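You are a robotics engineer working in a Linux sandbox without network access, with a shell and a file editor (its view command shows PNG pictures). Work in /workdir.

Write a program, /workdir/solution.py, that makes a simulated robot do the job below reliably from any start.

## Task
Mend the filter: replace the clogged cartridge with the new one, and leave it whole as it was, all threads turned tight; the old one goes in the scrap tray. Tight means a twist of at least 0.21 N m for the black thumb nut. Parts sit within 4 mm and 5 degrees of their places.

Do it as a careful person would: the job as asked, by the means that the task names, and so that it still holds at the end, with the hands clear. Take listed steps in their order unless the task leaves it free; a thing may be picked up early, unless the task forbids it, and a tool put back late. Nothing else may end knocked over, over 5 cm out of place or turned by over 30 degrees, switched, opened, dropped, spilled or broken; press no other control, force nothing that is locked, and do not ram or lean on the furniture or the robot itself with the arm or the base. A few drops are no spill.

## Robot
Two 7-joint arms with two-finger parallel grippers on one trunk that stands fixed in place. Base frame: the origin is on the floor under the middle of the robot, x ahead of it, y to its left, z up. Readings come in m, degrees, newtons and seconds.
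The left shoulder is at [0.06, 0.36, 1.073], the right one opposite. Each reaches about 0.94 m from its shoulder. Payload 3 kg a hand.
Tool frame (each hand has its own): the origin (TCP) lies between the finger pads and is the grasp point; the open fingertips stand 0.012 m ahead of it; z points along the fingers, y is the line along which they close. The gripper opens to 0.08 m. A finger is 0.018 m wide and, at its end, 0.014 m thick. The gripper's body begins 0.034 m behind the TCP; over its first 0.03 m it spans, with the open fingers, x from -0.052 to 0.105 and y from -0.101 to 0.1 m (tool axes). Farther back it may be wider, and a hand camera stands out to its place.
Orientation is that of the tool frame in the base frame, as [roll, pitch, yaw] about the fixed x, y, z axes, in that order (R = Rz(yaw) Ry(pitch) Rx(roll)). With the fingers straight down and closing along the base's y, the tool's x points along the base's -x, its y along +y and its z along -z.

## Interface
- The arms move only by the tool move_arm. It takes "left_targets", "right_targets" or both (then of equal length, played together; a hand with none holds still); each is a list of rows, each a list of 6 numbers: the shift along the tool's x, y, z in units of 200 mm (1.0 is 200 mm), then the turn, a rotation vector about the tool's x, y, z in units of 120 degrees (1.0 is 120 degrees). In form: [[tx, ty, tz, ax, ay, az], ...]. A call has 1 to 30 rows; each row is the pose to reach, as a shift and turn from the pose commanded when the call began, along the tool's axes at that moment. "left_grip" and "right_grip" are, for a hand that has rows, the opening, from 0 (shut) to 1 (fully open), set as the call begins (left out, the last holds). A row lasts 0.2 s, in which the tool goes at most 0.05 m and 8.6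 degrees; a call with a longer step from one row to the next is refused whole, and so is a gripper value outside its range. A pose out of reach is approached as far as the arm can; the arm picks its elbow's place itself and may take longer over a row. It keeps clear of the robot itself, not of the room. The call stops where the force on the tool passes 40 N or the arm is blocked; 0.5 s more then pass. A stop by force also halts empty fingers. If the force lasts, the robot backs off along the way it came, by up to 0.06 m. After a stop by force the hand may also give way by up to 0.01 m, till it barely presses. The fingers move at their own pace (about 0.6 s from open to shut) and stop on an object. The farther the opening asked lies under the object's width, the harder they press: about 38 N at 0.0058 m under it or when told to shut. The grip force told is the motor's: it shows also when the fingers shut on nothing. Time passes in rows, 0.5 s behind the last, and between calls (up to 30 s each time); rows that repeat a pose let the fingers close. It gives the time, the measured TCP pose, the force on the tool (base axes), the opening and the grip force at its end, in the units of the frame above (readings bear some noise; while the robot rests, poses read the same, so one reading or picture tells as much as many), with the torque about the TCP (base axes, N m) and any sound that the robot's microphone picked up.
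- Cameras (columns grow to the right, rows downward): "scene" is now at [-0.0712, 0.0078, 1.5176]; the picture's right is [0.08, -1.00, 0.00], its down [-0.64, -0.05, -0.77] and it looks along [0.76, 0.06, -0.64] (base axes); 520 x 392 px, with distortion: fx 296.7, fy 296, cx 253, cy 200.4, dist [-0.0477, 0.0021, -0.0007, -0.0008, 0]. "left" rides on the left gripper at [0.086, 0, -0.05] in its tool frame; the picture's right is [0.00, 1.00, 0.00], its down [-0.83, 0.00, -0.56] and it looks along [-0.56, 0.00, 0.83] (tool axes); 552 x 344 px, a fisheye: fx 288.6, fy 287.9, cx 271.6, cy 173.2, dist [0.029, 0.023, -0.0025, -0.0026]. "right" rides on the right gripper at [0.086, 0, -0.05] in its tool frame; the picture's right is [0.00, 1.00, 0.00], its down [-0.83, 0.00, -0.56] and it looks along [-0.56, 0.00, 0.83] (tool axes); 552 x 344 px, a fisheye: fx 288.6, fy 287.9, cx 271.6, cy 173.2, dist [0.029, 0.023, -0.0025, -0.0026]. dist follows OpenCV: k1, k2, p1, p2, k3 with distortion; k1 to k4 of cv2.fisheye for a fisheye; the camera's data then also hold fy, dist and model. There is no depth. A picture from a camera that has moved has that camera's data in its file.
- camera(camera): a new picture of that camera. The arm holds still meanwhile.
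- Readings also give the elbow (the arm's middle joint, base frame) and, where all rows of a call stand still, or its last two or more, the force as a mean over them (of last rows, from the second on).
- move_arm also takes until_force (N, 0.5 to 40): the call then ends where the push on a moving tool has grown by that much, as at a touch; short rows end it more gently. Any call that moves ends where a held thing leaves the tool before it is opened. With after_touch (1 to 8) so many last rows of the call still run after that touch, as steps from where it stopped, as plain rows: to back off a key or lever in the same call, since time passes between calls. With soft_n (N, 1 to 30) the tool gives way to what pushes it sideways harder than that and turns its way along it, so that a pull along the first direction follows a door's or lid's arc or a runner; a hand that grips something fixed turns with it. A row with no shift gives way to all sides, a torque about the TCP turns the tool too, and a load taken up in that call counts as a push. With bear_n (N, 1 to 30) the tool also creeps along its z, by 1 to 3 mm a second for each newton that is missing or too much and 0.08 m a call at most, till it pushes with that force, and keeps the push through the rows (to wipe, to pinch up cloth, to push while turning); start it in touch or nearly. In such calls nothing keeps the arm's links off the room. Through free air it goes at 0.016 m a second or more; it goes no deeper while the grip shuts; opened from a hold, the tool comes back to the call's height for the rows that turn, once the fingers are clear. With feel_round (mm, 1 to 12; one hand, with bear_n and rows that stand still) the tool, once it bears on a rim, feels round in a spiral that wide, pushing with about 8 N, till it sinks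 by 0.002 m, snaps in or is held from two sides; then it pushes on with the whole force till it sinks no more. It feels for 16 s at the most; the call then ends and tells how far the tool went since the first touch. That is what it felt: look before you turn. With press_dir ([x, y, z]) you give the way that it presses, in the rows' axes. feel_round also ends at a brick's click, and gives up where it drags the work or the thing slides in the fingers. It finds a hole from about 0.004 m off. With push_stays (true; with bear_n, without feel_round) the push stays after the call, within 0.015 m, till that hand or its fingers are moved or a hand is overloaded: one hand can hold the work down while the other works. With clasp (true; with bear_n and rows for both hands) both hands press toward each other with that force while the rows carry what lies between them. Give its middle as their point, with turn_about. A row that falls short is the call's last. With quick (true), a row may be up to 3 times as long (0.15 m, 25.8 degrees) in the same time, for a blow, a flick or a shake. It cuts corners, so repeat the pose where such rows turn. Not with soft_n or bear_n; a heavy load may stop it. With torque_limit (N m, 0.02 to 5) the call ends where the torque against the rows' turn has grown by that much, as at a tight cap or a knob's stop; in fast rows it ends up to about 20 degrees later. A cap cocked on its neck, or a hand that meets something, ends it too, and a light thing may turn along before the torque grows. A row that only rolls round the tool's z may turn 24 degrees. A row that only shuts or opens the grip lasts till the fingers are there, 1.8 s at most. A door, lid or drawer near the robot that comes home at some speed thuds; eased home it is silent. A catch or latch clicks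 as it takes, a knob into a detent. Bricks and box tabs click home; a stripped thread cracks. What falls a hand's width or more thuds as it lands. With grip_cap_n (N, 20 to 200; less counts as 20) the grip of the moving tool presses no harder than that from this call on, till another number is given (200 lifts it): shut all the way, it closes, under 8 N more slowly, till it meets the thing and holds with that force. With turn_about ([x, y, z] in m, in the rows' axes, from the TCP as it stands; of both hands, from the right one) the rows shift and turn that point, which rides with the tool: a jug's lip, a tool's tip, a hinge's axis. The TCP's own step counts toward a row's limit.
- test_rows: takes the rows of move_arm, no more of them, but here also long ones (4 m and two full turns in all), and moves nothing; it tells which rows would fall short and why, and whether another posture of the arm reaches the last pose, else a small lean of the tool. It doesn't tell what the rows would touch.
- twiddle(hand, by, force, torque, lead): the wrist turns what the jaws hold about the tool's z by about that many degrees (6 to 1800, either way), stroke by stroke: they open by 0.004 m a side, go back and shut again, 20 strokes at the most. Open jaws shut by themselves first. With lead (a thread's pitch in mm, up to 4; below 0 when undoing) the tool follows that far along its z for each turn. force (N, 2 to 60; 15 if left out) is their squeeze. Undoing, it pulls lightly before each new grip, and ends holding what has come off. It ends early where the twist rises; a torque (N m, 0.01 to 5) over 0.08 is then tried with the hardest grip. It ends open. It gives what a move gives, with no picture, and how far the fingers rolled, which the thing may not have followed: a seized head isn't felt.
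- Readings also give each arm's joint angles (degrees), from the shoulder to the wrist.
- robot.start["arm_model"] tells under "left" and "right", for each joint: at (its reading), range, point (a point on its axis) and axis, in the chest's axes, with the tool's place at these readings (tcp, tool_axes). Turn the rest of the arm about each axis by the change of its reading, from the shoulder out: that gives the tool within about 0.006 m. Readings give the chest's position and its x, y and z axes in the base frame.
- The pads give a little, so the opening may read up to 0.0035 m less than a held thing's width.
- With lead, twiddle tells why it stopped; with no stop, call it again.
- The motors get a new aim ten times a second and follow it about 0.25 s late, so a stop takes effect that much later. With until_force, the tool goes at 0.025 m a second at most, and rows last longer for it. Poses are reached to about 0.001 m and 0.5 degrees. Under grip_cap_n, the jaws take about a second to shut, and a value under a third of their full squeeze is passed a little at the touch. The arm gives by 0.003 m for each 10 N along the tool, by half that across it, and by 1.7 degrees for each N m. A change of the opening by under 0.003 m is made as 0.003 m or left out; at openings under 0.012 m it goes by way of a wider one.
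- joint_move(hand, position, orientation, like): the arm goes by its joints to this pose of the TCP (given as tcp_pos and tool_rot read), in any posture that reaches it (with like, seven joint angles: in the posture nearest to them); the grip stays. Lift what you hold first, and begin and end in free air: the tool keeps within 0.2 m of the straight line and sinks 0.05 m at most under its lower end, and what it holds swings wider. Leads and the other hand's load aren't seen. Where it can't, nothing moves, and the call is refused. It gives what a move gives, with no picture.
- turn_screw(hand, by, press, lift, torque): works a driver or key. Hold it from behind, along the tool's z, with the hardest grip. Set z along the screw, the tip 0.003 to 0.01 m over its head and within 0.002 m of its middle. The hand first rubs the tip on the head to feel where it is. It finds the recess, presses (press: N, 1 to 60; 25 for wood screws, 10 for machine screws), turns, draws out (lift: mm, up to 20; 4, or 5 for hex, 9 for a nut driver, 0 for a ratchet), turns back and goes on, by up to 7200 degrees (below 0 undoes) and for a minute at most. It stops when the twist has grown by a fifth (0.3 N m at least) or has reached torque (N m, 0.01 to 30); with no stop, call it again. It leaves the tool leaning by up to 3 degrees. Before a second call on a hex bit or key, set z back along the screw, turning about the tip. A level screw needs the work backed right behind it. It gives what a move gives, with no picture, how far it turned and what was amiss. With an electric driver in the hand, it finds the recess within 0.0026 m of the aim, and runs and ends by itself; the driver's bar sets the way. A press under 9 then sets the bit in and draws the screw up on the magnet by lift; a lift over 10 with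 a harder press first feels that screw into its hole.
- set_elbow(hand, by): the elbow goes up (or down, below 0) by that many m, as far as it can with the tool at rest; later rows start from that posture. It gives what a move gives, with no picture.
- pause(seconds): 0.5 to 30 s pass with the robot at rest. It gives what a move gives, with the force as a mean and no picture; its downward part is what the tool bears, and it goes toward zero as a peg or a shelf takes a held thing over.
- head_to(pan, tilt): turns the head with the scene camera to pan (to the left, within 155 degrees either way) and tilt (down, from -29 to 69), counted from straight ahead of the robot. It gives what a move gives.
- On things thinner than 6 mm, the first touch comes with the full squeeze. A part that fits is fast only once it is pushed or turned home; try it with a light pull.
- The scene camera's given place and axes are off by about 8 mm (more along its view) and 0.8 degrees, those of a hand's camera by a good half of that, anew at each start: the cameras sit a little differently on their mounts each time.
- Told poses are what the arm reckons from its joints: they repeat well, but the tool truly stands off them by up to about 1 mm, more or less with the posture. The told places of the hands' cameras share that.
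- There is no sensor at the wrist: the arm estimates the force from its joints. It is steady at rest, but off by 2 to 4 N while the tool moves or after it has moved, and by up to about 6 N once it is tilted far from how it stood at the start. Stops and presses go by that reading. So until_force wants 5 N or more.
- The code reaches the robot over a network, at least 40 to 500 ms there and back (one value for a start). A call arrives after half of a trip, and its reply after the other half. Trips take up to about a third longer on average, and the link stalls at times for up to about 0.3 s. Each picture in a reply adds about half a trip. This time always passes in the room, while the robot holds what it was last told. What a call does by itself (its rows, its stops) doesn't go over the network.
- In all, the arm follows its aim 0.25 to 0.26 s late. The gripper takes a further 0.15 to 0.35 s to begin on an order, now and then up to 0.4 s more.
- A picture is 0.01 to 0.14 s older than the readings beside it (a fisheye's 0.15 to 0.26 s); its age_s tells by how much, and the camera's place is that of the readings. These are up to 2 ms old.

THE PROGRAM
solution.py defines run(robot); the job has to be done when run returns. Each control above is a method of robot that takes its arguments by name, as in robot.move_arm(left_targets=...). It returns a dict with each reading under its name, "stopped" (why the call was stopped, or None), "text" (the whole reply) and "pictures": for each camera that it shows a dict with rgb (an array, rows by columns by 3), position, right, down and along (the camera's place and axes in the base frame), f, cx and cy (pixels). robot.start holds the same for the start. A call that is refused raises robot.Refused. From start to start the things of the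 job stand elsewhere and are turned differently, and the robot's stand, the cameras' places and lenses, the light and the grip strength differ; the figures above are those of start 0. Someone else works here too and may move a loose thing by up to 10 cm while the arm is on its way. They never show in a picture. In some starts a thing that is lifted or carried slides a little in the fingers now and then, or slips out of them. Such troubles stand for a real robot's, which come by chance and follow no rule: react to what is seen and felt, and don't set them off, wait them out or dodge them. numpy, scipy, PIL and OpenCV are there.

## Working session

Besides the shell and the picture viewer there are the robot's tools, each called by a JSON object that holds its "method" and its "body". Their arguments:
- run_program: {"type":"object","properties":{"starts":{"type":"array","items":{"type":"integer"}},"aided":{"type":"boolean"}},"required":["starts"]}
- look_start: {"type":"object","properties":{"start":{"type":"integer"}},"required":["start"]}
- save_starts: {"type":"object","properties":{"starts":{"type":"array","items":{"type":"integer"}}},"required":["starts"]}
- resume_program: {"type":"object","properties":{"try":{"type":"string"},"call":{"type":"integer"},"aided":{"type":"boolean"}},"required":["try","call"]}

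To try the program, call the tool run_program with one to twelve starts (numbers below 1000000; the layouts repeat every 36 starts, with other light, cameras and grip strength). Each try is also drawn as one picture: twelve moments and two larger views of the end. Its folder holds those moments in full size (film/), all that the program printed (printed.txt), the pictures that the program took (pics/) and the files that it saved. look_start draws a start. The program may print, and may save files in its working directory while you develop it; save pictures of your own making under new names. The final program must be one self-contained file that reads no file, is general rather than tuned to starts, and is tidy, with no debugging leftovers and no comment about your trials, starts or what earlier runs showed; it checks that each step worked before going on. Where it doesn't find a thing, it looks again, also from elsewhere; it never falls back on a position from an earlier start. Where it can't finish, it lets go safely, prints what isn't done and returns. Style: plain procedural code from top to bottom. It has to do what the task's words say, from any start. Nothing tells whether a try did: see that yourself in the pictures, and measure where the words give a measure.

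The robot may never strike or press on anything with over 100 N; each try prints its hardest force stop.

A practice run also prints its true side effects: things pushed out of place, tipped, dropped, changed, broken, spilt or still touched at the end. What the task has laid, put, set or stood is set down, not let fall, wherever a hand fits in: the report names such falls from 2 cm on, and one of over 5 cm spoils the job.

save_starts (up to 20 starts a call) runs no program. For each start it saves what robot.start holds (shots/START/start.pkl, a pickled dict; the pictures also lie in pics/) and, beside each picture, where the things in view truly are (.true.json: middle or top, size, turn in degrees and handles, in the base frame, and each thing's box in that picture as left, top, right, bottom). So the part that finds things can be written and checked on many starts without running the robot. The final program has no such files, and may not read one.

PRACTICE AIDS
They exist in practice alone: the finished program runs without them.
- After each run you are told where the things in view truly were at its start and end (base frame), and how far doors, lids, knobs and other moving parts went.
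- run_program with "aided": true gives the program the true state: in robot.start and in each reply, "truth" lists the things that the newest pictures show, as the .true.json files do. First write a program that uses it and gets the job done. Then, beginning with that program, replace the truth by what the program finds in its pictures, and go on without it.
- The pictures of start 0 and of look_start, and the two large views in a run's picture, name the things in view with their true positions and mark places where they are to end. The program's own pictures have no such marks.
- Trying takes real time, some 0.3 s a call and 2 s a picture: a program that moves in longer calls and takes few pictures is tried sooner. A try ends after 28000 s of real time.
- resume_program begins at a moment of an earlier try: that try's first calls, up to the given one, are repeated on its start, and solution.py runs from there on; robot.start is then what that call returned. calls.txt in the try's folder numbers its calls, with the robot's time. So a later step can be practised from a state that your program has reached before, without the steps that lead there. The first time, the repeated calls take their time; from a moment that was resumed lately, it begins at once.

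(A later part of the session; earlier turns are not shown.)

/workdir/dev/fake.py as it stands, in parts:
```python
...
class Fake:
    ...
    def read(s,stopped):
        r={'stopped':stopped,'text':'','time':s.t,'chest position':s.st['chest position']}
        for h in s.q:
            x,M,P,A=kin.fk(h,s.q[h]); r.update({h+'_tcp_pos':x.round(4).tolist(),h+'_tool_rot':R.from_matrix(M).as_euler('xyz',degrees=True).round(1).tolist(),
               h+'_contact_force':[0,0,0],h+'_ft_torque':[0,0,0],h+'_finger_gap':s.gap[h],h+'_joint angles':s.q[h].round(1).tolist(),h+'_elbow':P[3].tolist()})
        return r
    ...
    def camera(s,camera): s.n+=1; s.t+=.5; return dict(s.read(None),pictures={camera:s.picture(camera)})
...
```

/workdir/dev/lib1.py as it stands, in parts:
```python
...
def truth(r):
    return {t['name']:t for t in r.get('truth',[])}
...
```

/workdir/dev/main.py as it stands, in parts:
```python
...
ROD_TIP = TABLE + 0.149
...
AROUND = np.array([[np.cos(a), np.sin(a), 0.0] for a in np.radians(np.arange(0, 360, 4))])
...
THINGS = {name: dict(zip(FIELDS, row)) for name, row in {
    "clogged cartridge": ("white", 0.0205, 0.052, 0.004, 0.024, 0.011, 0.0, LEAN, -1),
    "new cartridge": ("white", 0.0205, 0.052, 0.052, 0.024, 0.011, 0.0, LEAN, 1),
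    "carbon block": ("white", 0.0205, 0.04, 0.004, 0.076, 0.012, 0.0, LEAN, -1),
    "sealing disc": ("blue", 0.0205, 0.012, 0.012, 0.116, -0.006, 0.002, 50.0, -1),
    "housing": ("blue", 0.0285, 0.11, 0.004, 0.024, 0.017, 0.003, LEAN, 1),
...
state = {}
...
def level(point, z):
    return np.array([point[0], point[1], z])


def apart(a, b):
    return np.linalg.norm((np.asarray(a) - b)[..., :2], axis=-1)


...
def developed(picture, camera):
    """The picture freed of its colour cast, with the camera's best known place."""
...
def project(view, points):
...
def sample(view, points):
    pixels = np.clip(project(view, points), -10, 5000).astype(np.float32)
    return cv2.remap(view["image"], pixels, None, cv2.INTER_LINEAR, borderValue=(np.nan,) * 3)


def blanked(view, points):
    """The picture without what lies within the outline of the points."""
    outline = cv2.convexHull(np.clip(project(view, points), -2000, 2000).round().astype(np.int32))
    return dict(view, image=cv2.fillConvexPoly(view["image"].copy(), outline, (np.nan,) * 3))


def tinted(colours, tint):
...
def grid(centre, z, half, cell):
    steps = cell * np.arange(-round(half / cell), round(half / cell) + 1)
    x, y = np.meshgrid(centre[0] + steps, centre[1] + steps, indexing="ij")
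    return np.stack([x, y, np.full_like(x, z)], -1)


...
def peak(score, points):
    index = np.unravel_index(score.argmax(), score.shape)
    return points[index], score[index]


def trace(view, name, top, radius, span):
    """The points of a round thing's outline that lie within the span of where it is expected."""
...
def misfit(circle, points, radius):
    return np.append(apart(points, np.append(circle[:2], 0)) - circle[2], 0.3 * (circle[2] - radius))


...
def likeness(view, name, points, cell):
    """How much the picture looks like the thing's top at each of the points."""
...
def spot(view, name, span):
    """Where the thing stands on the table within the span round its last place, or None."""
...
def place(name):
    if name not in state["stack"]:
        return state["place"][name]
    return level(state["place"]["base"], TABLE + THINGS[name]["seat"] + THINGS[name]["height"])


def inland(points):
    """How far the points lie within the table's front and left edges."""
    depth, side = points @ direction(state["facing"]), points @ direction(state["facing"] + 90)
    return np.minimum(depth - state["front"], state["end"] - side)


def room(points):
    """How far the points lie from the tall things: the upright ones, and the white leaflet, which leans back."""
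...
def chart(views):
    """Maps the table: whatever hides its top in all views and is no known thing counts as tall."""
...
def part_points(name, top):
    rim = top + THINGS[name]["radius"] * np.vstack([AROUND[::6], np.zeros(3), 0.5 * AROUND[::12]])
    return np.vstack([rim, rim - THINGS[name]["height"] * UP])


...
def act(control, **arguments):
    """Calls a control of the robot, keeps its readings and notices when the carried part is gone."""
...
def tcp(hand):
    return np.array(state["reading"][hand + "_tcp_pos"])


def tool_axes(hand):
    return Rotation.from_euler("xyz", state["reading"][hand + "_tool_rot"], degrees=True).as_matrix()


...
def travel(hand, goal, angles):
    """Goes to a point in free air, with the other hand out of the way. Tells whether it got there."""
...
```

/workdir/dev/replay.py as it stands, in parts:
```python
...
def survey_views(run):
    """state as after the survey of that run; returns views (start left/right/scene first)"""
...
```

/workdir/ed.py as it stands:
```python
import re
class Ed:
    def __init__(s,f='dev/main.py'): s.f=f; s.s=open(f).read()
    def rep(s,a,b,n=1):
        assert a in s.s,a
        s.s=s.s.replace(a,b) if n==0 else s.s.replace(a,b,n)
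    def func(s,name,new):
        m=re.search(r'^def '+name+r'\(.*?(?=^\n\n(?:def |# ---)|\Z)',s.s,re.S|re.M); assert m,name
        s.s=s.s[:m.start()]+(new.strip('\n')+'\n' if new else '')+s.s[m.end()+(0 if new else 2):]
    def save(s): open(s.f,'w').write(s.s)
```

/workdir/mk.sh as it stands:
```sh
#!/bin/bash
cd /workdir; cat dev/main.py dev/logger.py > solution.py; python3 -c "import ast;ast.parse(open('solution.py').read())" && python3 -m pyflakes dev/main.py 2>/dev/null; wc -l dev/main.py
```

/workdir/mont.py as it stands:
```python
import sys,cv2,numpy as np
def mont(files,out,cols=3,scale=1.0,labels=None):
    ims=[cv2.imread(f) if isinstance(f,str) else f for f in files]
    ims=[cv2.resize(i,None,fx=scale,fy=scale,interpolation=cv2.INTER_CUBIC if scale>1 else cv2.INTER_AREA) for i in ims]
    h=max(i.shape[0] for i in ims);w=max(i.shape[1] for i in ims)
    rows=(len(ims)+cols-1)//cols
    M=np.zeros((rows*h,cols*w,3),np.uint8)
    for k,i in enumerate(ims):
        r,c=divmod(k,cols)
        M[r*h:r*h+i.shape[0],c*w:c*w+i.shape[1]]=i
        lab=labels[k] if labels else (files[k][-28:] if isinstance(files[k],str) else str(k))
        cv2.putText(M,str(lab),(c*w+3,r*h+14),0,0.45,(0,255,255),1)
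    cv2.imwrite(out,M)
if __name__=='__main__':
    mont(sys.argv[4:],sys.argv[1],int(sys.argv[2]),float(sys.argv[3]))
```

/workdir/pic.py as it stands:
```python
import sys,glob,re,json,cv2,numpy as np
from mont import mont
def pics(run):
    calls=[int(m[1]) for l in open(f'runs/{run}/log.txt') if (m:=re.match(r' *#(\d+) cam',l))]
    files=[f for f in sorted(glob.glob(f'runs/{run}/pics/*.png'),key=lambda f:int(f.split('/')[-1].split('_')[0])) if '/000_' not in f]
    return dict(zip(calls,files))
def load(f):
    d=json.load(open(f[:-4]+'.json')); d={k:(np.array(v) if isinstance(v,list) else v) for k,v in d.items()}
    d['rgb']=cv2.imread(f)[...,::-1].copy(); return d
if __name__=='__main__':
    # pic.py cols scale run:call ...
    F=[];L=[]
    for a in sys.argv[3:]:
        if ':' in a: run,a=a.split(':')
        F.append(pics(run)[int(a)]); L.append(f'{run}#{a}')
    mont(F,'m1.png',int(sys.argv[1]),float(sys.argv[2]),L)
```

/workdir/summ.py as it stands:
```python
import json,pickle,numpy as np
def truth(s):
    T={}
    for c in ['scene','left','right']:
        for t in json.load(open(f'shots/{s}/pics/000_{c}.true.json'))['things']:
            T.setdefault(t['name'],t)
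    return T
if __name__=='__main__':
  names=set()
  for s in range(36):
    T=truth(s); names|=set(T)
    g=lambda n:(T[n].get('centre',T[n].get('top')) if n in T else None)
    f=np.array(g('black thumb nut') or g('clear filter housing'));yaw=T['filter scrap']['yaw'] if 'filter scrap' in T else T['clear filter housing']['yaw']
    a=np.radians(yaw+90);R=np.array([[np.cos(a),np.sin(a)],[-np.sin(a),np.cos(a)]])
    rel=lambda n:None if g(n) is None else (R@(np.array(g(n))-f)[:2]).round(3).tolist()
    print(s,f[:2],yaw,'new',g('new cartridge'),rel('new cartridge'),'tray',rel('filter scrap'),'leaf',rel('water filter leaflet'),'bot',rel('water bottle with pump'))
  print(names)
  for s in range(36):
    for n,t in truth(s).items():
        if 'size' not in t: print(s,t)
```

```bash
cd /workdir; python3 anom.py 018 | cut -c1-170; python3 lg.py 018_start111 n | cut -c1-170
```

```text
018_start109 7 7 7 12 7 1 1
     #245[nut on] search thumb nut
     #250[nut on] take False
018_start111 
     #21[survey] search base
018_start113 7 7 7 11 1 1 0
     #223[nut on] search thumb nut
     #228[nut on] take False
018_start114 7 7 7 2 1 1 2
     #120[old discard] STOP stopped in row 7 (left hand): the held thing left the tool; the comman
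     #120[old discard] lift Slipped()
     #243[nut on] search thumb nut
     #251[nut on] take False
018_start116 7 7 7 2 2 1 1
     #230[nut on] search thumb nut
     #235[nut on] take False
018_start117 7 7 7 2 1 1 0
     #228[nut on] search thumb nut
     #232[nut on] take False
018_start118 7 7 7 2 1 1 1
     #219[housing on] STOP stopped in row 3 (right hand): it sank and bears again, or is held fro
     #230[nut on] search thumb nut
     #235[nut on] take False
018_start119 7 7 7 2 1 1 0
     #231[nut on] search thumb nut
     #235[nut on] take False
018_start122 7 7 7 2 2 1 0
     #230[nut on] search thumb nut
     #235[nut on] take False
018_start124 7 7 7 12 1 2 2
018_start125 7 7 7 12 1 1 0
018_start126 
     #140[new on] search new cartridge
     #148[new on] take False
     #157[new on] search new cartridge
     #165[new on] take False
     #174[new on] search new cartridge
     #182[new on] take False
     #191[new on] search new cartridge
     #199[new on] take False
     #208[new on] search new cartridge
     #216[new on] take False
     #225[new on] search new cartridge
     #233[new on] take False
     #242[new on] search new cartridge
     #250[new on] take False
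     #259[new on] search new cartridge
     #268[new on] take False
> survey
 #1 mv L rows=5 t=2 [0.4798 0.2498 1.2141] h180.0 l-0.2 gap80.0 Tz0.10 F [-1,-2,0]
 #2 mv L rows=8 t=4 [0.4797 0.4395 1.1094] h180.0 l0.0 gap80.0 Tz-0.02 F [1,-2,0]
 #4 cam left  #5 mv R rows=6 t=8 [0.4799 -0.2567 1.2251] h-180.0 l0.0 gap80.0 Tz0.04 F [2,1,-2]
 #6 mv R rows=8 t=11 [0.4806 -0.4404 1.1101] h-180.0 l0.0 gap80.0 Tz0.01 F [1,1,-1]
 #8 cam right  > chart (view,view,view,view)
 < chart {} [0.7080 -0.0040 0.8675] 3 0.563 0.275
 > calibrate left
  #9 joint_move L position=(0.520,0.440,1.110) orientation=(180.000,-57.000,36.000) like=(-9,-29,-1,154) t=17 [0.5196 0.4399 1.1100] h35.8 l57.1 gap80.0  F [-2,-2,-1]
  #10 mv L rows=16 t=22 [0.6179 -0.0083 1.0905] h3.0 l56.9 gap80.0  F [0,-2,0]
  #12 cam left   = spot base [0.7235 0.0029 0.8675]
  = fit housing [0.7255 0.0020 0.9840]
  #13 mv L rows=6 t=26 [0.6978 -0.0136 1.0601] h31.0 l56.9 gap80.0  F [-1,-2,-1]
  #15 cam left   = fit base [0.7185 0.0041 0.8675]
  = fit housing None
  #16 mv L rows=6 t=30 [0.7238 0.0031 1.1004] h4.2 l57.3 gap80.0  F [0,-1,-2]
  #18 cam left   = fit base [0.7188 0.0030 0.8675]
  = fit housing [0.7177 0.0016 0.9840]
  #19 mv L rows=5 t=34 [0.6906 0.0125 1.0598] h-18.2 l57.1 gap80.0  F [1,-1,-1]
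  #21 cam left   = fit base [0.7209 0.0009 0.8675]
  = fit housing None
 < calibrate {} [0.7188 0.0030 0.8675] 3 0.563 0.275
 > search base
  #22 mv L rows=16 t=40 [0.5209 0.4412 1.1118] h35.6 l57.2 gap80.0  F [0,-3,-1]
  #23 joint_move L position=(0.520,0.440,1.110) orientation=(180.000,-57.000,36.000) like=(-9,-29,-1,154) t=41 [0.5197 0.4405 1.1100] h36.2 l57.0 gap80.0  F [0,-3,0]
  #24 joint_move R position=(0.520,-0.440,1.110) orientation=(180.000,-57.000,-36.000) like=(-9,-29,-1,154) t=44 [0.5201 -0.4400 1.1095] h-35.6 l57.1 gap80.0  F [3,1,-2]
  #25 mv R rows=15 t=48 [0.5538 -0.0050 1.0717] h8.2 l57.0 gap80.0  F [2,0,-2]
  #27 cam right   = spot base [0.7103 -0.0011 0.8675]
 < search True
 > calibrate left
  #28 mv R rows=15 t=54 [0.5218 -0.4402 1.1091] h-35.9 l57.2 gap80.0  F [3,2,-3]
  #29 mv L rows=16 t=59 [0.6206 -0.0061 1.0881] h2.8 l57.0 gap80.0  F [1,-1,-2]
  #31 cam left   = spot base [0.7234 0.0029 0.8675]
  = fit housing [0.7252 0.0019 0.9840]
  #32 mv L rows=6 t=63 [0.6977 -0.0128 1.0597] h31.1 l57.0 gap80.0  F [-1,-2,1]
  #34 cam left   = fit base [0.7184 0.0040 0.8675]
  = fit housing None
  #35 mv L rows=6 t=67 [0.7234 0.0029 1.1007] h3.7 l57.2 gap80.0  F [1,-2,-1]
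  #37 cam left   = fit base [0.7189 0.0029 0.8675]
  = fit housing [0.7178 0.0015 0.9840]
  #38 mv L rows=5 t=71 [0.6909 0.0121 1.0606] h-18.5 l56.9 gap80.0  F [0,-1,-2]
  #40 cam left   = fit base [0.7210 0.0009 0.8675]
  = fit housing None
 < calibrate {} [0.7189 0.0029 0.8675] 3 0.563 0.275
! survey Stuck("the left hand's camera does not make out the filter")
> give_up
#41 mv L rows=16 t=77 [0.5202 0.4401 1.1084] h36.3 l56.8 gap80.0  F [-1,-1,0]
#42 mv R rows=1 t=78 [0.5199 -0.4403 1.1099] h-35.9 l57.2 gap80.0  F [1,2,-3]
END t=78
```

```bash
cd /workdir; grep -n "chart" runs/018_start126/log.txt; python3 lg.py 018_start126 n | grep -A40 "carry new" | cut -c1-170 | head -70
```

```text
8: > chart (view,view,view,view)
9: < chart {} [0.7080 -0.0560 0.8675] 1 0.563 0.248
50: > chart (view,view,view,view)
51: < chart {'left': [3.6, -3.1, 4.8, 1.3, -7.5, 8.7], 'right': [1.4, -0.6, -8.8, -7.2, 9.6, 0.5]} [0.7169 -0.0508 0.8675] 1 0.564 0.245
72: > chart (view,view,view,view)
73: < chart {'left': [3.6, -3.1, 4.8, 1.3, -7.5, 8.7], 'right': [1.4, -0.6, -8.8, -7.2, 9.6, 0.5]} [0.7169 -0.0508 0.8675] 1 0.564 0.245
> carry new thread_on
 > take new 0.015
  #132 joint_move R position=(0.480,-0.440,1.110) orientation=(180.000,0.000,180.000) like=(-8,-23,-2,136) t=493 [0.4803 -0.4399 1.1099] h-180.2 l0.2 gap78.5 Tz-0.15 F [0
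  #133 mv R rows=1 grip=0.787 t=495 [0.4803 -0.4403 1.1100] h-180.1 l0.2 gap62.5 Tz-0.14 F [0,1,-1]
  #134 mv L rows=12 t=499 [0.5195 0.4399 1.1084] h36.4 l57.0 gap62.8  F [-1,2,3]
  #135 mv R rows=4 t=501 [0.3699 -0.4422 1.1087] h-180.1 l0.1 gap62.5 Tz0.00 F [1,1,0]
  #136 mv R rows=17 t=505 [0.7604 -0.3175 1.1115] h-266.0 l-0.1 gap62.5 Tz-0.27 F [0,1,0]
  #137 mv R rows=4 t=508 [0.8712 -0.3170 1.1107] h-266.0 l-0.1 gap62.5 Tz-0.12 F [-2,1,0]
  #138 mv R rows=6 t=510 [0.8707 -0.3158 0.9374] h-266.0 l-0.2 gap62.5 Tz-0.05 F [-2,0,0]
  #140 cam right   = spot old None
  = spot block None
  = spot disc None
  = spot housing None
  = spot nut None
  = spot new None
  > search new
   #141 mv R rows=6 t=515 [0.8702 -0.3159 1.1089] h-266.0 l-0.2 gap62.5 Tz-0.13 F [-2,2,0]
   #142 mv R rows=4 t=518 [0.7616 -0.3175 1.1113] h-265.9 l-0.2 gap62.5 Tz-0.07 F [0,2,1]
   #143 mv R rows=17 t=522 [0.3704 -0.4426 1.1104] h-180.0 l-0.1 gap62.5 Tz-0.09 F [0,2,0]
   #144 mv R rows=4 t=525 [0.4788 -0.4405 1.1094] h-180.1 l0.1 gap62.5 Tz-0.26 F [0,2,-1]
   #145 joint_move R position=(0.520,-0.440,1.110) orientation=(180.000,-57.000,-36.000) like=(-9,-29,-1,154) t=528 [0.5195 -0.4408 1.1100] h-36.0 l57.0 gap62.5  F [-1,1,
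   #146 mv R rows=5 t=530 [0.5593 -0.3209 1.0698] h-22.6 l57.0 gap62.5  F [-3,0,0]
   #148 cam right    = spot new [0.8691 -0.3164 0.9020]
  < search True
 < take False
 > take new 0.015
  #149 mv R rows=5 t=535 [0.5218 -0.4397 1.1098] h-36.0 l56.8 gap62.5  F [-1,1,0]
  #150 joint_move R position=(0.480,-0.440,1.110) orientation=(180.000,0.000,180.000) like=(-8,-23,-2,136) t=538 [0.4798 -0.4394 1.1099] h-180.2 l-0.2 gap62.5 Tz-0.30 F [
  #151 mv R rows=1 grip=0.787 t=540 [0.4799 -0.4396 1.1100] h-180.1 l-0.2 gap62.5 Tz-0.30 F [0,2,0]
  #152 mv R rows=4 t=542 [0.3699 -0.4420 1.1101] h-180.1 l-0.4 gap62.5 Tz-0.19 F [1,1,0]
  #153 mv R rows=17 t=547 [0.7595 -0.3176 1.1077] h-266.0 l-0.2 gap62.5 Tz-0.16 F [1,1,1]
  #154 mv R rows=4 t=549 [0.8689 -0.3160 1.1101] h-265.9 l-0.2 gap62.5 Tz-0.11 F [0,1,0]
  #155 mv R rows=6 t=551 [0.8693 -0.3170 0.9380] h-265.9 l-0.3 gap62.5 Tz-0.06 F [1,0,1]
  #157 cam right   = spot old None
  = spot block None
  = spot disc None
  = spot housing None
  = spot nut None
  = spot new None
  > search new
   #158 mv R rows=6 t=556 [0.8685 -0.3165 1.1096] h-265.9 l-0.2 gap62.5 Tz-0.27 F [-1,2,-1]
```

```bash
cd /workdir; python3 lg.py 018_start109 n 238 256 | cut -c1-150; python3 pic.py 2 1 018_start111:15 21 018_start126:140 018_start109:245 018_start116:230 018_start122:230
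```

```text
  #239 cam right   = spot old [0.7508 0.1810 0.9020]
  = spot nut [0.7170 -0.1619 0.8680]
  = spot base [0.7159 -0.0510 0.8675]
 < thread_on True
> carry nut thread_on
 > take nut 0.015
  #240 mv R rows=15 t=634 [0.5206 -0.4400 1.1116] h-36.3 l56.8 gap79.2  F [0,2,1]
  #241 joint_move R position=(0.480,-0.440,1.110) orientation=(180.000,0.000,180.000) like=(-8,-23,-2,136) t=636 [0.4807 -0.4399 1.1099] h-180.2 l0.1 
  #242 mv R rows=1 grip=0.675 t=638 [0.4807 -0.4400 1.1099] h-180.1 l0.1 gap54.2 Tz0.03 F [0,0,-2]
  #243 mv R rows=15 t=642 [0.7165 -0.1592 0.9026] h-103.8 l0.1 gap54.2 Tz0.04 F [0,0,0]
  #245 cam right   = spot old None
  = spot nut None
  > search nut
   #246 mv R rows=15 t=648 [0.4813 -0.4405 1.1104] h-179.9 l0.1 gap54.2 Tz0.08 F [2,1,-2]
   #247 joint_move R position=(0.520,-0.440,1.110) orientation=(180.000,-57.000,-36.000) like=(-9,-29,-1,154) t=650 [0.5200 -0.4399 1.1098] h-36.1 l57
   #248 mv R rows=10 t=653 [0.5556 -0.1646 1.0705] h-5.7 l56.6 gap54.2  F [1,1,-2]
   #250 cam right    = spot nut [0.6416 -0.1553 0.8680]
  < search True
 < take False
 > take nut 0.015
  #251 mv R rows=10 t=658 [0.5220 -0.4406 1.1095] h-35.8 l56.8 gap54.2  F [0,3,1]
  #252 mv R rows=1 grip=0.675 t=659 [0.5211 -0.4409 1.1094] h-35.7 l56.9 gap54.2  F [0,3,0]
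  #253 mv R rows=13 t=662 [0.6412 -0.1559 0.9025] h3.9 l49.9 gap54.2  F [1,0,0]
  #255 cam right   = spot old None
  = spot nut [0.6408 -0.1552 0.8680]
  #256 mv R rows=1 t=665 [0.6396 -0.1551 0.9028] h4.3 l49.9 gap54.2  F [1,1,0]
```

View /workdir/m1.png

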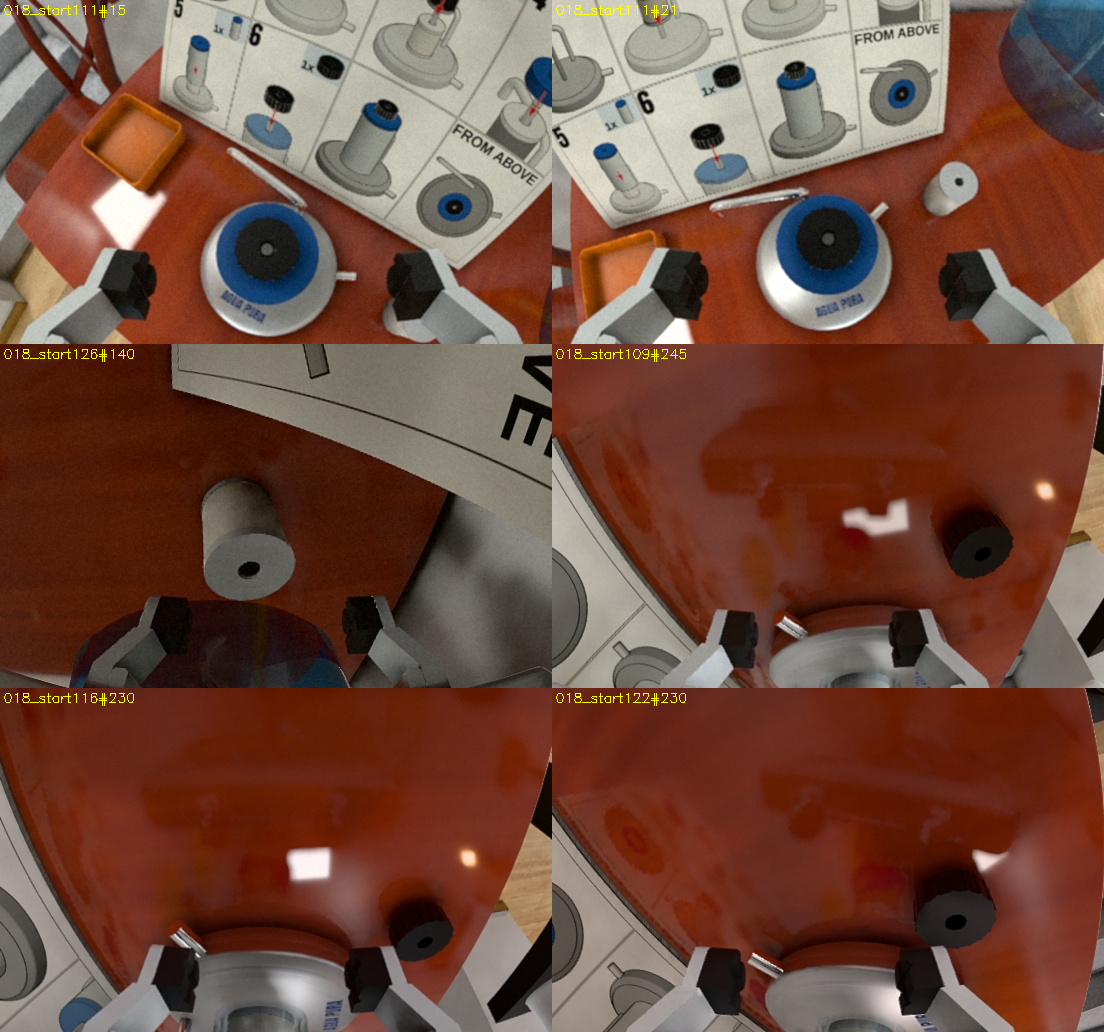

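```bash
cd /workdir; cat > t.py <<'E'
import sys; sys.path.insert(0,'dev')
from replay import *
import main
def dbgfit(view,name,top,span=0.006):
    pixel = np.linalg.norm(top - view["eye"]) / view["f"]
    radius = THINGS[name]["radius"] / pixel
    circle = np.append(top[:2] / pixel, radius)
    for width in (span, span / 2, 0.001):
        points = trace(view, name, level(circle * pixel, top[2]), circle[2] * pixel, width) / pixel
        if len(points) < 12: print('few'); return
        for scale in (2.0, 0.5):
            circle = least_squares(misfit, circle, loss="cauchy", f_scale=scale, args=(points, radius)).x
        print('  ',len(points),circle*pixel,np.sum(np.abs(misfit(circle, points, radius)) < 1) / len(AROUND),circle[2]-radius,1.5+.06*radius)
run='018_start111'; P=pics(run); state['mount']={c:np.zeros(6) for c in ('left','right','scene')}
for c,b in ((12,(.7235,.0029)),(15,(.7185,.0041)),(18,(.7188,.003)),(21,(.7209,.0009))):
    v=developed(load(P[c]),'left'); print(c,v['eye']); dbgfit(v,'base',level(b,.8675)); dbgfit(v,'housing',level(b,.984))
run='018_start126'; V,F,T=survey_views(run); chart(V[1:]); P=pics(run); v=developed(load(P[140]),'right')
name='new cartridge'; cell=.002; pts=grid(place(name),.902,.12,cell); state['stack']=[]
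for n in ["clogged cartridge", "carbon block", "sealing disc", "housing", "thumb nut"]: del state['place'][n]
vb=blanked(v, part_points("housing", level(place("base"), ROD_TIP + 0.01)))
print(peak(likeness(v,name,pts,cell),pts),peak(likeness(vb,name,pts,cell),pts)); dbgfit(v,name,place(name),.008)
col=sample(v,pts); own,wood=tinted(col,'white'),tinted(col,'wood')
cv2.imwrite('m1.png',np.hstack([np.nan_to_num(vb['image'],nan=255).astype(np.uint8)[...,::-1],cv2.resize(np.dstack([own,0*own,wood]).astype(np.uint8)*255,(344,344)),cv2.resize(np.nan_to_num(col).astype(np.uint8)[...,::-1],(344,344))]))
print(col[60,40:80:3], room(place(name)),inland(place(name)))
E
OMP_NUM_THREADS=1 python3 t.py
```

```text
12 [ 0.623 -0.008  1.191]
   66 [0.724 0.003 0.069] 0.7444444444444445 2.9232858170091234 4.842335416991881
   66 [0.724 0.003 0.069] 0.7444444444444445 2.917109004032838 4.842335416991881
   66 [0.724 0.003 0.069] 0.7444444444444445 2.9189008557666227 4.842335416991881
   85 [0.725 0.002 0.031] 0.9333333333333333 3.3299693434146462 3.643201236042035
   87 [0.726 0.002 0.031] 0.9333333333333333 3.3018495055671835 3.643201236042035
   86 [0.725 0.002 0.031] 0.9555555555555556 3.310483270183383 3.643201236042035
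15 [ 0.702 -0.011  1.16 ]
   80 [0.719 0.004 0.069] 0.8777777777777778 3.5363224506348985 5.363051122236894
   80 [0.719 0.004 0.069] 0.8777777777777778 3.5374937792488197 5.363051122236894
   80 [0.719 0.004 0.069] 0.8777777777777778 3.5369234900144164 5.363051122236894
   82 [0.719 0.003 0.031] 0.9111111111111111 4.5423047170166555 4.284783126563625
   86 [0.719 0.003 0.031] 0.9444444444444444 4.5261694481887105 4.284783126563625
   85 [0.719 0.003 0.031] 0.9333333333333333 4.532406658327552 4.284783126563625
18 [0.728 0.003 1.2  ]
   66 [0.719 0.003 0.069] 0.7222222222222222 2.7715748538960625 4.900578901632742
   67 [0.719 0.003 0.069] 0.7222222222222222 2.755488108799881 4.900578901632742
   65 [0.719 0.003 0.069] 0.7222222222222222 2.7589248458987257 4.900578901632742
   78 [0.718 0.002 0.031] 0.8555555555555555 2.9940606244616745 3.7785568019645694
   78 [0.718 0.002 0.031] 0.8555555555555555 2.9741898744498982 3.7785568019645694
   77 [0.718 0.002 0.031] 0.8555555555555555 2.9764323616448465 3.7785568019645694
21 [0.695 0.011 1.16 ]
   71 [0.721 0.001 0.069] 0.7888888888888889 3.473967635129867 5.359888427351448
   71 [0.721 0.001 0.069] 0.7888888888888889 3.4716632849444693 5.359888427351448
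   71 [0.721 0.001 0.069] 0.7888888888888889 3.4736741967926292 5.359888427351448
   88 [ 0.721 -0.001  0.031] 0.9777777777777777 4.590760512148044 4.2765075527766
   87 [ 0.721 -0.001  0.031] 0.9444444444444444 4.589081729210335 4.2765075527766
   87 [ 0.721 -0.001  0.031] 0.9444444444444444 4.586944797863175 4.2765075527766
(array([ 0.87 , -0.314,  0.902]), np.float32(0.68230224)) (array([ 0.866, -0.316,  0.902]), np.float32(0.28014705))
   68 [ 0.871 -0.317  0.021] 0.7444444444444445 0.6776255740741775 4.23315885245667
   67 [ 0.871 -0.317  0.021] 0.7333333333333333 0.6522004877811298 4.23315885245667
   67 [ 0.871 -0.317  0.021] 0.7333333333333333 0.6518987258765563 4.23315885245667
[[32.752 16.035 10.924]
 [33.677 18.754 13.035]
 [34.412 15.085  8.77 ]
 [65.665 43.768 35.774]
 [85.266 86.532 91.886]
 [88.131 92.01  93.84 ]
 [ 6.641  6.497  1.536]
 [ 2.909  1.992  0.051]
 [85.854 88.424 91.229]
 [86.072 90.229 95.492]
 [63.064 63.089 64.041]
 [58.392 52.921 44.702]
 [52.471 43.541 34.318]
 [43.024 33.716 23.311]] 0.06013318551349164 0.30200000000000005
```

View /workdir/m1.png

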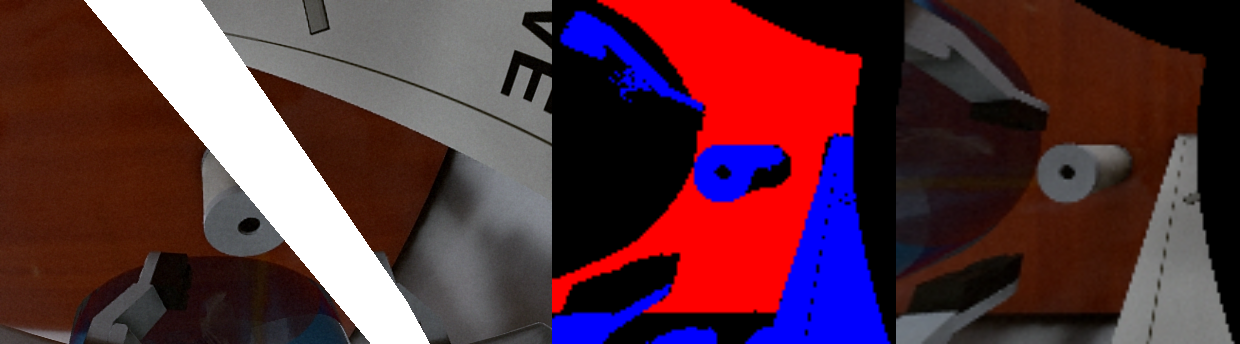

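```bash
cd /workdir; cat > dev/cal.py <<'E'
import sys; sys.path.insert(0,'dev')
from replay import *
import main
def circ(view,name,top,span=0.008):
    pixel = np.linalg.norm(top - view["eye"]) / view["f"]
    radius = THINGS[name]["radius"] / pixel
    circle = np.append(top[:2] / pixel, radius)
    for width in (span, span / 2, 0.001):
        points = trace(view, name, level(circle * pixel, top[2]), circle[2] * pixel, width) / pixel
        if len(points) < 12: return np.full(3,np.nan)
        for scale in (2.0, 0.5):
            circle = least_squares(misfit, circle, loss="cauchy", f_scale=scale, args=(points, radius)).x
    return circle*pixel
def calviews(run):
    P=pics(run); out={}; hand=None; mounts={}
    for l in open(f'runs/{run}/log.txt'):
        if m:=re.match(r' *> calibrate (\w+)',l): hand=m[1]; out[hand]=[]
        if m:=re.match(r" *< calibrate (\{.*\})",l): mounts.update({k:np.array(v)/1000 for k,v in eval(m[1]).items()}); hand=None
        if hand and (m:=re.match(r' *#(\d+) cam (\w+)',l)): out[hand].append(load(P[int(m[1])]))
        if l.startswith('> unscrew'): break
    return out,mounts
if __name__=='__main__':
  for d in sorted(glob.glob('runs/014*')+glob.glob('runs/018*')):
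    run=d[5:]; F=np.array(truth(int(run.split('start')[1])%36)['clear filter housing']['centre'])
    O,M=calviews(run); s=run
    for h in O:
        if h not in M: continue
        state['mount']=M; r=[]
        for p in O[h]:
            v=developed(p,h); r.append([(circ(v,n,level(F,z))[2]/THINGS[n]['radius']-1)*(v['eye'][2]-z)*1000 for n,z in (('base',.8675),('housing',.984))])
        s+=f'  {h[0]} z={M[h][2]*1000:5.1f} dz base/lid {np.nanmean(r,0).round(1)}'
    print(s)
E
OMP_NUM_THREADS=1 python3 dev/cal.py
```

```text
014_start101  r z=  1.2 dz base/lid [2.  2.9]  l z= -2.8 dz base/lid [0.1 1.7]
014_start103  r z= -3.7 dz base/lid [1.1 1.1]  l z= -0.8 dz base/lid [-0.2  2.2]
014_start106  l z=  8.2 dz base/lid [2.2 3.3]  r z= -1.0 dz base/lid [1.1 1.3]
014_start72  l z= -9.7 dz base/lid [1.4 2.8]  r z= -5.9 dz base/lid [1.9 2.5]
014_start74  l z= -5.8 dz base/lid [0.5 2. ]  r z= -1.1 dz base/lid [0.6 2.6]
014_start79  l z= -9.5 dz base/lid [0.8 2.7]  r z=  0.7 dz base/lid [0.4 2.7]
014_start84  l z=  2.0 dz base/lid [1.4 3.1]  r z= -1.8 dz base/lid [1.8 2.9]
014_start85  r z=  1.5 dz base/lid [2.3 3.4]  l z= 11.3 dz base/lid [2.4 3.1]
014_start87  r z= -1.6 dz base/lid [0.8 2.5]  l z= -9.6 dz base/lid [0.5 3. ]
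014_start90  l z= -2.5 dz base/lid [1.7 3. ]  r z= -3.4 dz base/lid [1.3 2.6]
014_start93  l z=  3.3 dz base/lid [0.1 2.4]  r z=  1.0 dz base/lid [1.  3.4]
014_start95  l z= -3.2 dz base/lid [1.1 2.9]  r z=  5.8 dz base/lid [1.4 3.7]
018_start109  l z= -1.5 dz base/lid [0.2 2.6]  r z= -9.7 dz base/lid [0.3 1.9]
018_start111
018_start113  r z=  4.3 dz base/lid [0.8 3.6]  l z=  5.4 dz base/lid [0.7 3. ]
018_start114  r z= -4.0 dz base/lid [0.4 2.4]  l z= -4.7 dz base/lid [-0.4  2.3]
018_start116  l z=  1.4 dz base/lid [1.1 3.5]  r z=  3.0 dz base/lid [0.9 2.9]
018_start117  r z= -6.5 dz base/lid [0.8 1.5]  l z= -2.3 dz base/lid [0.8 2. ]
018_start118  l z= -6.2 dz base/lid [0.6 3.9]  r z=  6.1 dz base/lid [1.7 2.6]
018_start119  r z= -0.0 dz base/lid [2.2 3.2]  l z=  2.1 dz base/lid [0.1 2.4]
018_start122  r z=-14.0 dz base/lid [1.1 2.7]  l z=  4.8 dz base/lid [1.5 3.6]
018_start124  l z= -9.8 dz base/lid [0.2 2.3]  r z=  0.8 dz base/lid [1.7 1.6]
018_start125  l z=  2.9 dz base/lid [1.5 3.2]  r z= -4.7 dz base/lid [-0.3  2.8]
018_start126  l z=  4.8 dz base/lid [2.1 3.5]  r z= -8.8 dz base/lid [-0.9  2.8]
```

```bash
cd /workdir; cp dev/main.py dev/main_v2.py; python3 - <<'E'
from ed import Ed
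e=Ed()
e.func('blanked','''
def blanked(view, points):
    """The picture without what lies within the outline of the points."""
    pixels = project(view, points[(points - view["eye"]) @ view["along"] > 0]).round().astype(np.int32)
    if len(pixels) < 3:
        return view
    return dict(view, image=cv2.fillConvexPoly(view["image"].copy(), cv2.convexHull(pixels), (np.nan,) * 3))
''')
e.rep('''    if borne < 0.25 or abs(circle[2] - radius) > 1.5 + 0.06 * radius:
''','''    slack = 0.06 if state["mount"][view["camera"]].any() else 0.18
    if borne < 0.25 or abs(circle[2] - radius) > 1.5 + slack * radius:
''')
e.rep('errors = [values[:3] / 2.5, values[3:6] / 5]','errors = [values[:6] / [3, 3, 6, 6, 6, 6]]')
e.func('look','''
def look(hand):
    """A picture from the hand's camera, without the fingers' black pads."""
    act("pause", seconds=0.5)
    view = developed(state["robot"].camera(camera=hand)["pictures"][hand], hand)
    for side in (-1, 1):
        pad = (PAD + [0, state["reading"][hand + "_finger_gap"] / 2, 0]) * [1, side, 1]
        view = blanked(view, tcp(hand) + pad @ tool_axes(hand).T)
    return view
''')
e.rep('''WRIST = np.vstack(''','''PAD = np.mgrid[-0.009:0.009:2j, 0:0.012:2j, -0.012:0.012:2j].reshape(3, -1).T
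WRIST = np.vstack(''')
e.rep('''        seen = spot(view, other, 0.12)
        if seen is not None and apart(seen, place(other)) > 0.02:
            state["place"][other] = seen
''','''        vacated = tinted(sample(view, place(other) + 0.01 * AROUND[None]), "wood").all()
        seen = spot(view, other, 0.12) if vacated else None
        if seen is not None:
            state["place"][other] = seen
''')
e.rep('''    if apart(place(name), top) > 0.01 or np.linalg.norm(tcp(hand) - hover) > 0.01:
''','''    if gap <= 0 or apart(place(name), top) > 0.01 or not travel(hand, hover, angles):
''')
e.save()
E
python3 lg.py 018_start109 n 238 240 | head -3; python3 lg.py 018_start109 n 118 135 | cut -c1-140
cat > t.py <<'E'
import sys; sys.path.insert(0,'dev')
from replay import *
ims=[];L=[]
def padded(run,c,h,gap):
    V,F,T=survey_views(run); p=load(pics(run)[c]); v=developed(p,h)
    ax=np.array([p['right'],p['down'],p['along']]).T; M=ax@np.linalg.inv(np.array([[0,1,0],[-.829,0,-.559],[-.559,0,.829]]).T); x=p['position']-M@[.086,0,-.05]
    im=v['image'].astype(np.uint8)[...,::-1].copy()
    for s in (-1,1):
        px=project(v,x+((PAD+[0,gap/2,0])*[1,s,1])@M.T).round().astype(np.int32); cv2.polylines(im,[cv2.convexHull(px)],True,(0,255,0),1)
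    return im
for run,c,h,g in (('018_start109',239,'right',.079),('018_start116',230,'right',.054),('018_start126',140,'right',.0625),('018_start109',int(sys.argv[1]),'left',.040)):
    ims.append(padded(run,c,h,g))
mont(ims,'m1.png',2)
E
grep -A3 "> discard" runs/018_start109/log.txt | cut -c1-60;  grep -A8 "> discard" runs/018_start109/log.txt | grep cam
```

```text
  #239 cam right   = spot old [0.7508 0.1810 0.9020]
  = spot nut [0.7170 -0.1619 0.8680]
  = spot base [0.7159 -0.0510 0.8675]
  #118 mv L rows=1 grip=0.000 t=428 [0.7163 -0.0498 0.9149] h-11.1 l57.0 gap41.0  F [3,0,2]
 < take True
 > lift
  #119 mv L rows=18 t=432 [0.7161 -0.0489 1.0550] h-11.1 l57.0 gap41.0  F [2,-1,1]
 > discard
  #120 mv L rows=7 t=435 [0.6656 0.1520 1.0549] h4.7 l57.1 gap40.3  F [2,0,0]
  #121 mv L rows=3 t=436 [0.6665 0.1512 0.9899] h4.6 l57.1 gap40.3  F [2,1,0]
  #123 cam left   = spot tray [0.7486 0.1802 0.8760]
  > set_down [0.7486 0.1802 0.9060]
   #124 mv L rows=4 t=440 [0.7480 0.1802 0.9249] h12.5 l57.1 gap40.3  F [2,1,1]
   #125 mv L rows=2 uf=9 t=442 [0.7491 0.1799 0.8951] h12.8 l57.0 gap40.3  F [3,0,3]
   #126 mv L rows=1 grip=0.787 t=443 [0.7492 0.1799 0.8941] h12.8 l57.0 gap63.4  F [2,1,1]
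   #127 mv L rows=3 t=444 [0.7490 0.1797 0.9388] h12.7 l57.0 gap63.4  F [2,1,1]
  < set_down True
  > in_tray old left
   #128 mv L rows=4 t=446 [0.6912 0.1673 1.0309] h12.7 l57.0 gap63.4  F [3,1,1]
   #130 cam left    = spot old [0.7512 0.1804 0.9020]
   = spot new None
   = spot nut None
   = spot disc None
   = spot block None
   = spot housing None
   = spot tray [0.7506 0.1652 0.8760]
   #132 cam left    = spot new None
   = spot nut None
   = spot disc None
   = spot block None
   = spot housing None
   = spot old [0.7512 0.1804 0.9020]
  < in_tray True
 < discard True
> carry new thread_on
 > take new 0.015
  #133 joint_move R position=(0.480,-0.440,1.110) orientation=(180.000,0.000,180.000) like=(-8,-23,-2,136) t=453 [0.4800 -0.4401 1.1100] h-1
  #134 mv R rows=1 grip=0.787 t=454 [0.4800 -0.4397 1.1101] h-179.9 l-0.2 gap63.4 Tz0.00 F [0,0,-2]
  #135 mv L rows=12 t=457 [0.5204 0.4396 1.1111] h35.6 l56.8 gap63.4  F [2,1,0]
 > discard
  #120 mv L rows=7 t=435 [0.6656 0.1520 1.0549] h4.7 l57.1 g
  #121 mv L rows=3 t=436 [0.6665 0.1512 0.9899] h4.6 l57.1 g
  #123 cam left t=0
  #123 cam left t=0
```

```bash
cd /workdir; OMP_NUM_THREADS=1 python3 t.py 123; python3 lg.py 018_start109 n 131 152 | grep -E "take|spot new|set_down|park" | cut -c1-100
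```

```text
   #132 cam left    = spot new None
 > take new 0.015
  = spot new [0.7728 -0.1879 0.9020]
 < take True
 > park
  = parking_place new [0.6712 -0.1848 0.9020]
  > set_down [0.6712 -0.1848 0.9020]
  < set_down True
 < park True
 > take new 0.004
```

View /workdir/m1.png

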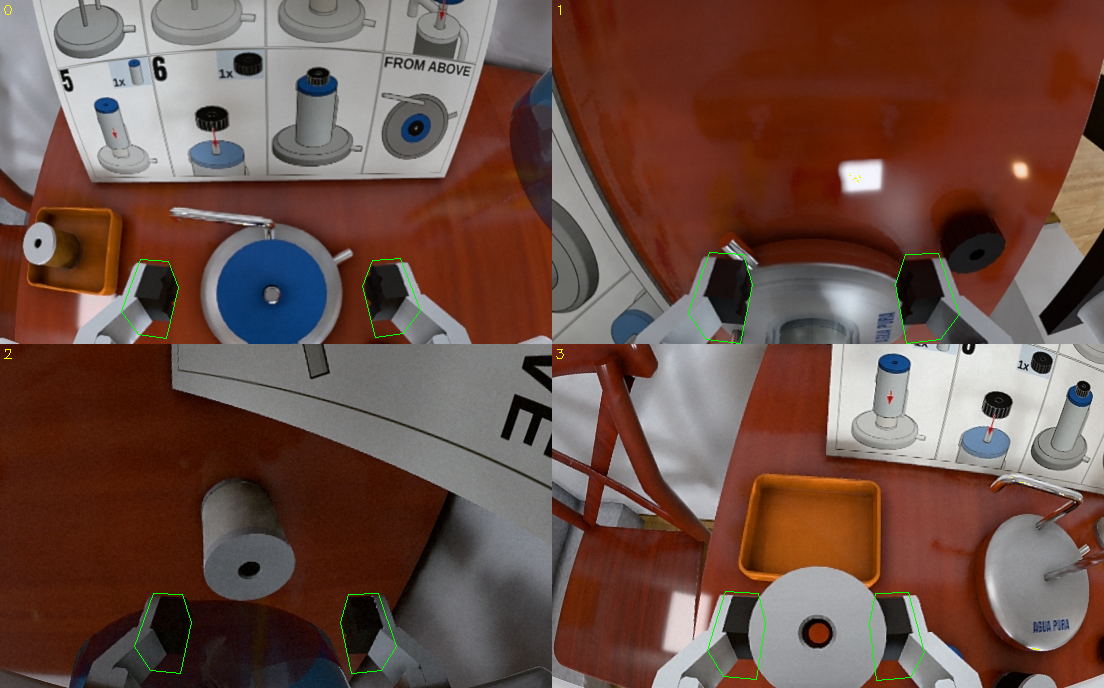

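```bash
cd /workdir; python3 - <<'E'
from ed import Ed
e=Ed()
e.func('look','''
def look(hand):
    """A picture from the hand's camera. The black pads of empty fingers are left out of it."""
    act("pause", seconds=0.5)
    view = developed(state["robot"].camera(camera=hand)["pictures"][hand], hand)
    if not state["held"]:
        pad = PAD + [0, state["reading"][hand + "_finger_gap"] / 2, 0]
        for side in (-1, 1):
            view = blanked(view, tcp(hand) + pad * [1, side, 1] @ tool_axes(hand).T)
    return view
''')
e.save()
E
cat > t.py <<'E'
import sys; sys.path.insert(0,'dev')
from replay import *
from scipy.ndimage import label
ims=[];L=[]
for d in sorted(glob.glob('runs/018*')+glob.glob('runs/014*')):
    run=d[5:]; lines=open(d+'/log.txt').read().split('\n'); cs=[]
    if '> discard' not in ' '.join(lines): continue
    V,F,T=survey_views(run); P=pics(run); tray=place('tray'); c=None; s=''
    for l in lines:
        if m:=re.match(r' *#(\d+) cam (\w+)',l): c=int(m[1]); h=m[2]
        if '= spot tray' in l and c>40:
            v=developed(load(P[c]),h); pts=grid(tray,.876,.11,.002); col=sample(v,pts); o=tinted(col,'orange'); top,val=peak(likeness(v,'tray',pts,.002),pts)
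            blob=o&(apart(pts,top)<.08); f=lambda b:(np.array(cv2.minAreaRect(1000*pts[b][:,:2].astype(np.float32))[0])-1000*tray[:2]).round(0)
            lab=label(binary_opening(blob))[0]; big=lab==np.bincount(lab[lab>0]).argmax()
            s+=f'   {val:.2f} {f(blob)} {f(binary_opening(blob))} {f(big)}'
            if np.abs(f(blob)).max()>8 and len(ims)<8: ims+= [cv2.resize(np.nan_to_num(col).clip(0,255).astype(np.uint8)[::-1,::-1,::-1],(222,222)),cv2.resize(np.dstack([blob,big,big])[::-1,::-1].astype(np.uint8)*255,(222,222))]
    print(run,s)
mont(ims,'m1.png',4)
E
OMP_NUM_THREADS=1 python3 t.py
```

```text
014_start101    0.96 [-2. 14.] [-2.  1.] [-2.  1.]   0.72 [7. 1.] [1. 1.] [1. 1.]
014_start103    0.92 [-2. 15.] [-2.  0.] [-2.  0.]   0.70 [-1. 17.] [-1.  0.] [-1.  0.]
014_start106    0.96 [-0. -0.] [-0. -0.] [-0. -0.]   0.84 [6. 3.] [4. 1.] [4. 1.]
014_start72    0.97 [-2. -0.] [-2.  0.] [-2.  0.]   0.80 [-1. -1.] [-1. -1.] [-1. -1.]
014_start74    0.97 [-1. -1.] [-1. -1.] [-1. -1.]   0.85 [0. 0.] [0. 0.] [0. 0.]
014_start79    0.96 [-1.  1.] [-1.  1.] [-1.  1.]   0.83 [1. 1.] [1. 1.] [1. 1.]
014_start84    0.99 [-2.  0.] [-2.  0.] [-2.  0.]   0.71 [-1.  0.] [-1.  0.] [-1.  0.]
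014_start85    0.99 [-2.  1.] [-2.  1.] [-2.  1.]   0.83 [0. 1.] [0. 1.] [0. 1.]
014_start87    0.94 [-2.  1.] [-2.  1.] [-2.  1.]   0.83 [0. 1.] [0. 1.] [0. 1.]
014_start90    0.94 [-2.  0.] [-2.  0.] [-2.  0.]   0.69 [6. 0.] [1. 0.] [ 1. -1.]
014_start93    0.91 [-2.  1.] [-2.  1.] [-2.  1.]   0.82 [3. 1.] [0. 1.] [0. 1.]
014_start95    0.93 [-2.  3.] [-2.  1.] [-2.  1.]   0.61 [10.  6.] [9. 2.] [9. 0.]
018_start109    0.91 [-2.  0.] [-2.  0.] [-2.  0.]   0.73 [0. 1.] [0. 1.] [0. 1.]
018_start113    0.97 [-1. 15.] [-1.  0.] [-1.  0.]   0.69 [ 0. 17.] [0. 0.] [0. 0.]
018_start114    0.95 [-2.  0.] [-2.  0.] [-2.  0.]   0.79 [9. 0.] [0. 0.] [0. 0.]
018_start116    0.94 [-2. 15.] [-2.  1.] [-2.  1.]   0.74 [-0.  1.] [-0.  1.] [-0.  0.]
018_start117    0.96 [-1.  0.] [-1.  0.] [-1.  0.]   0.78 [1. 0.] [1. 0.] [1. 0.]
018_start118    0.97 [-2.  0.] [-2.  0.] [-2.  0.]   0.77 [-1.  0.] [-1.  0.] [-1.  0.]
018_start119    0.98 [ 0. 13.] [ 0. -1.] [ 0. -1.]   0.73 [ 1. -1.] [ 1. -1.] [ 1. -2.]
018_start122    0.98 [-2.  1.] [-2.  1.] [-2.  1.]   0.82 [-1.  1.] [-1.  1.] [-1.  1.]
018_start124    0.99 [-2. -1.] [-2. -1.] [-2. -1.]   0.86 [2. 0.] [0. 0.] [0. 0.]
018_start125    0.93 [ 0. 14.] [ 0. -1.] [ 0. -1.]   0.72 [2. 0.] [2. 0.] [2. 0.]
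018_start126    0.99 [-1.  0.] [-1.  0.] [-1.  0.]   0.75 [11.  1.] [11.  1.] [11. -1.]
```

View /workdir/m1.png

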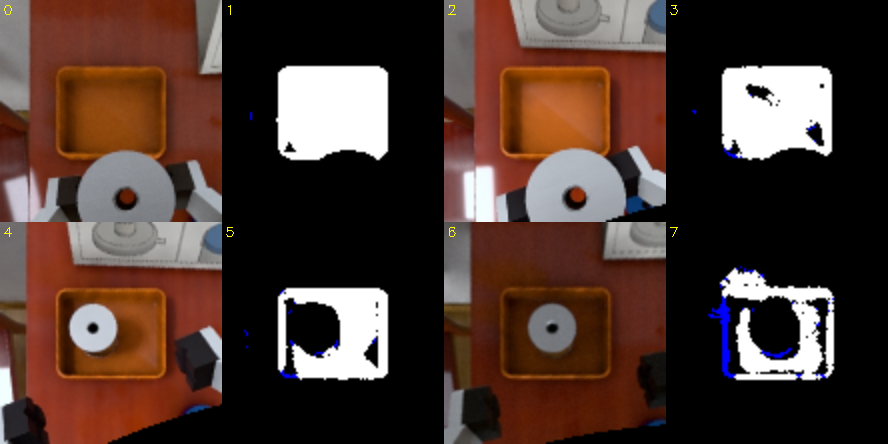

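```bash
cd /workdir; python3 - <<'E'
from ed import Ed
e=Ed()
e.rep('''        if value < 0.55:
            return None
        blob = tinted(sample(view, points), "orange") & (apart(points, top) < 0.08)
''','''        blob = binary_opening(tinted(sample(view, points), "orange")) & (apart(points, top) < 0.08)
        if value < 0.5 or not blob.any():
            return None
''')
e.save()
E
./mk.sh; OMP_NUM_THREADS=1 timeout 300 python3 dev/fake.py 0 0 7 12 2>&1 | cut -c1-220
```

```text
1011 dev/main.py
 7 ok  t=890 n=249  | takes 9 searches 0  (58s)
12 ok  t=922 n=266  | takes 10 searches 0  (59s)
```

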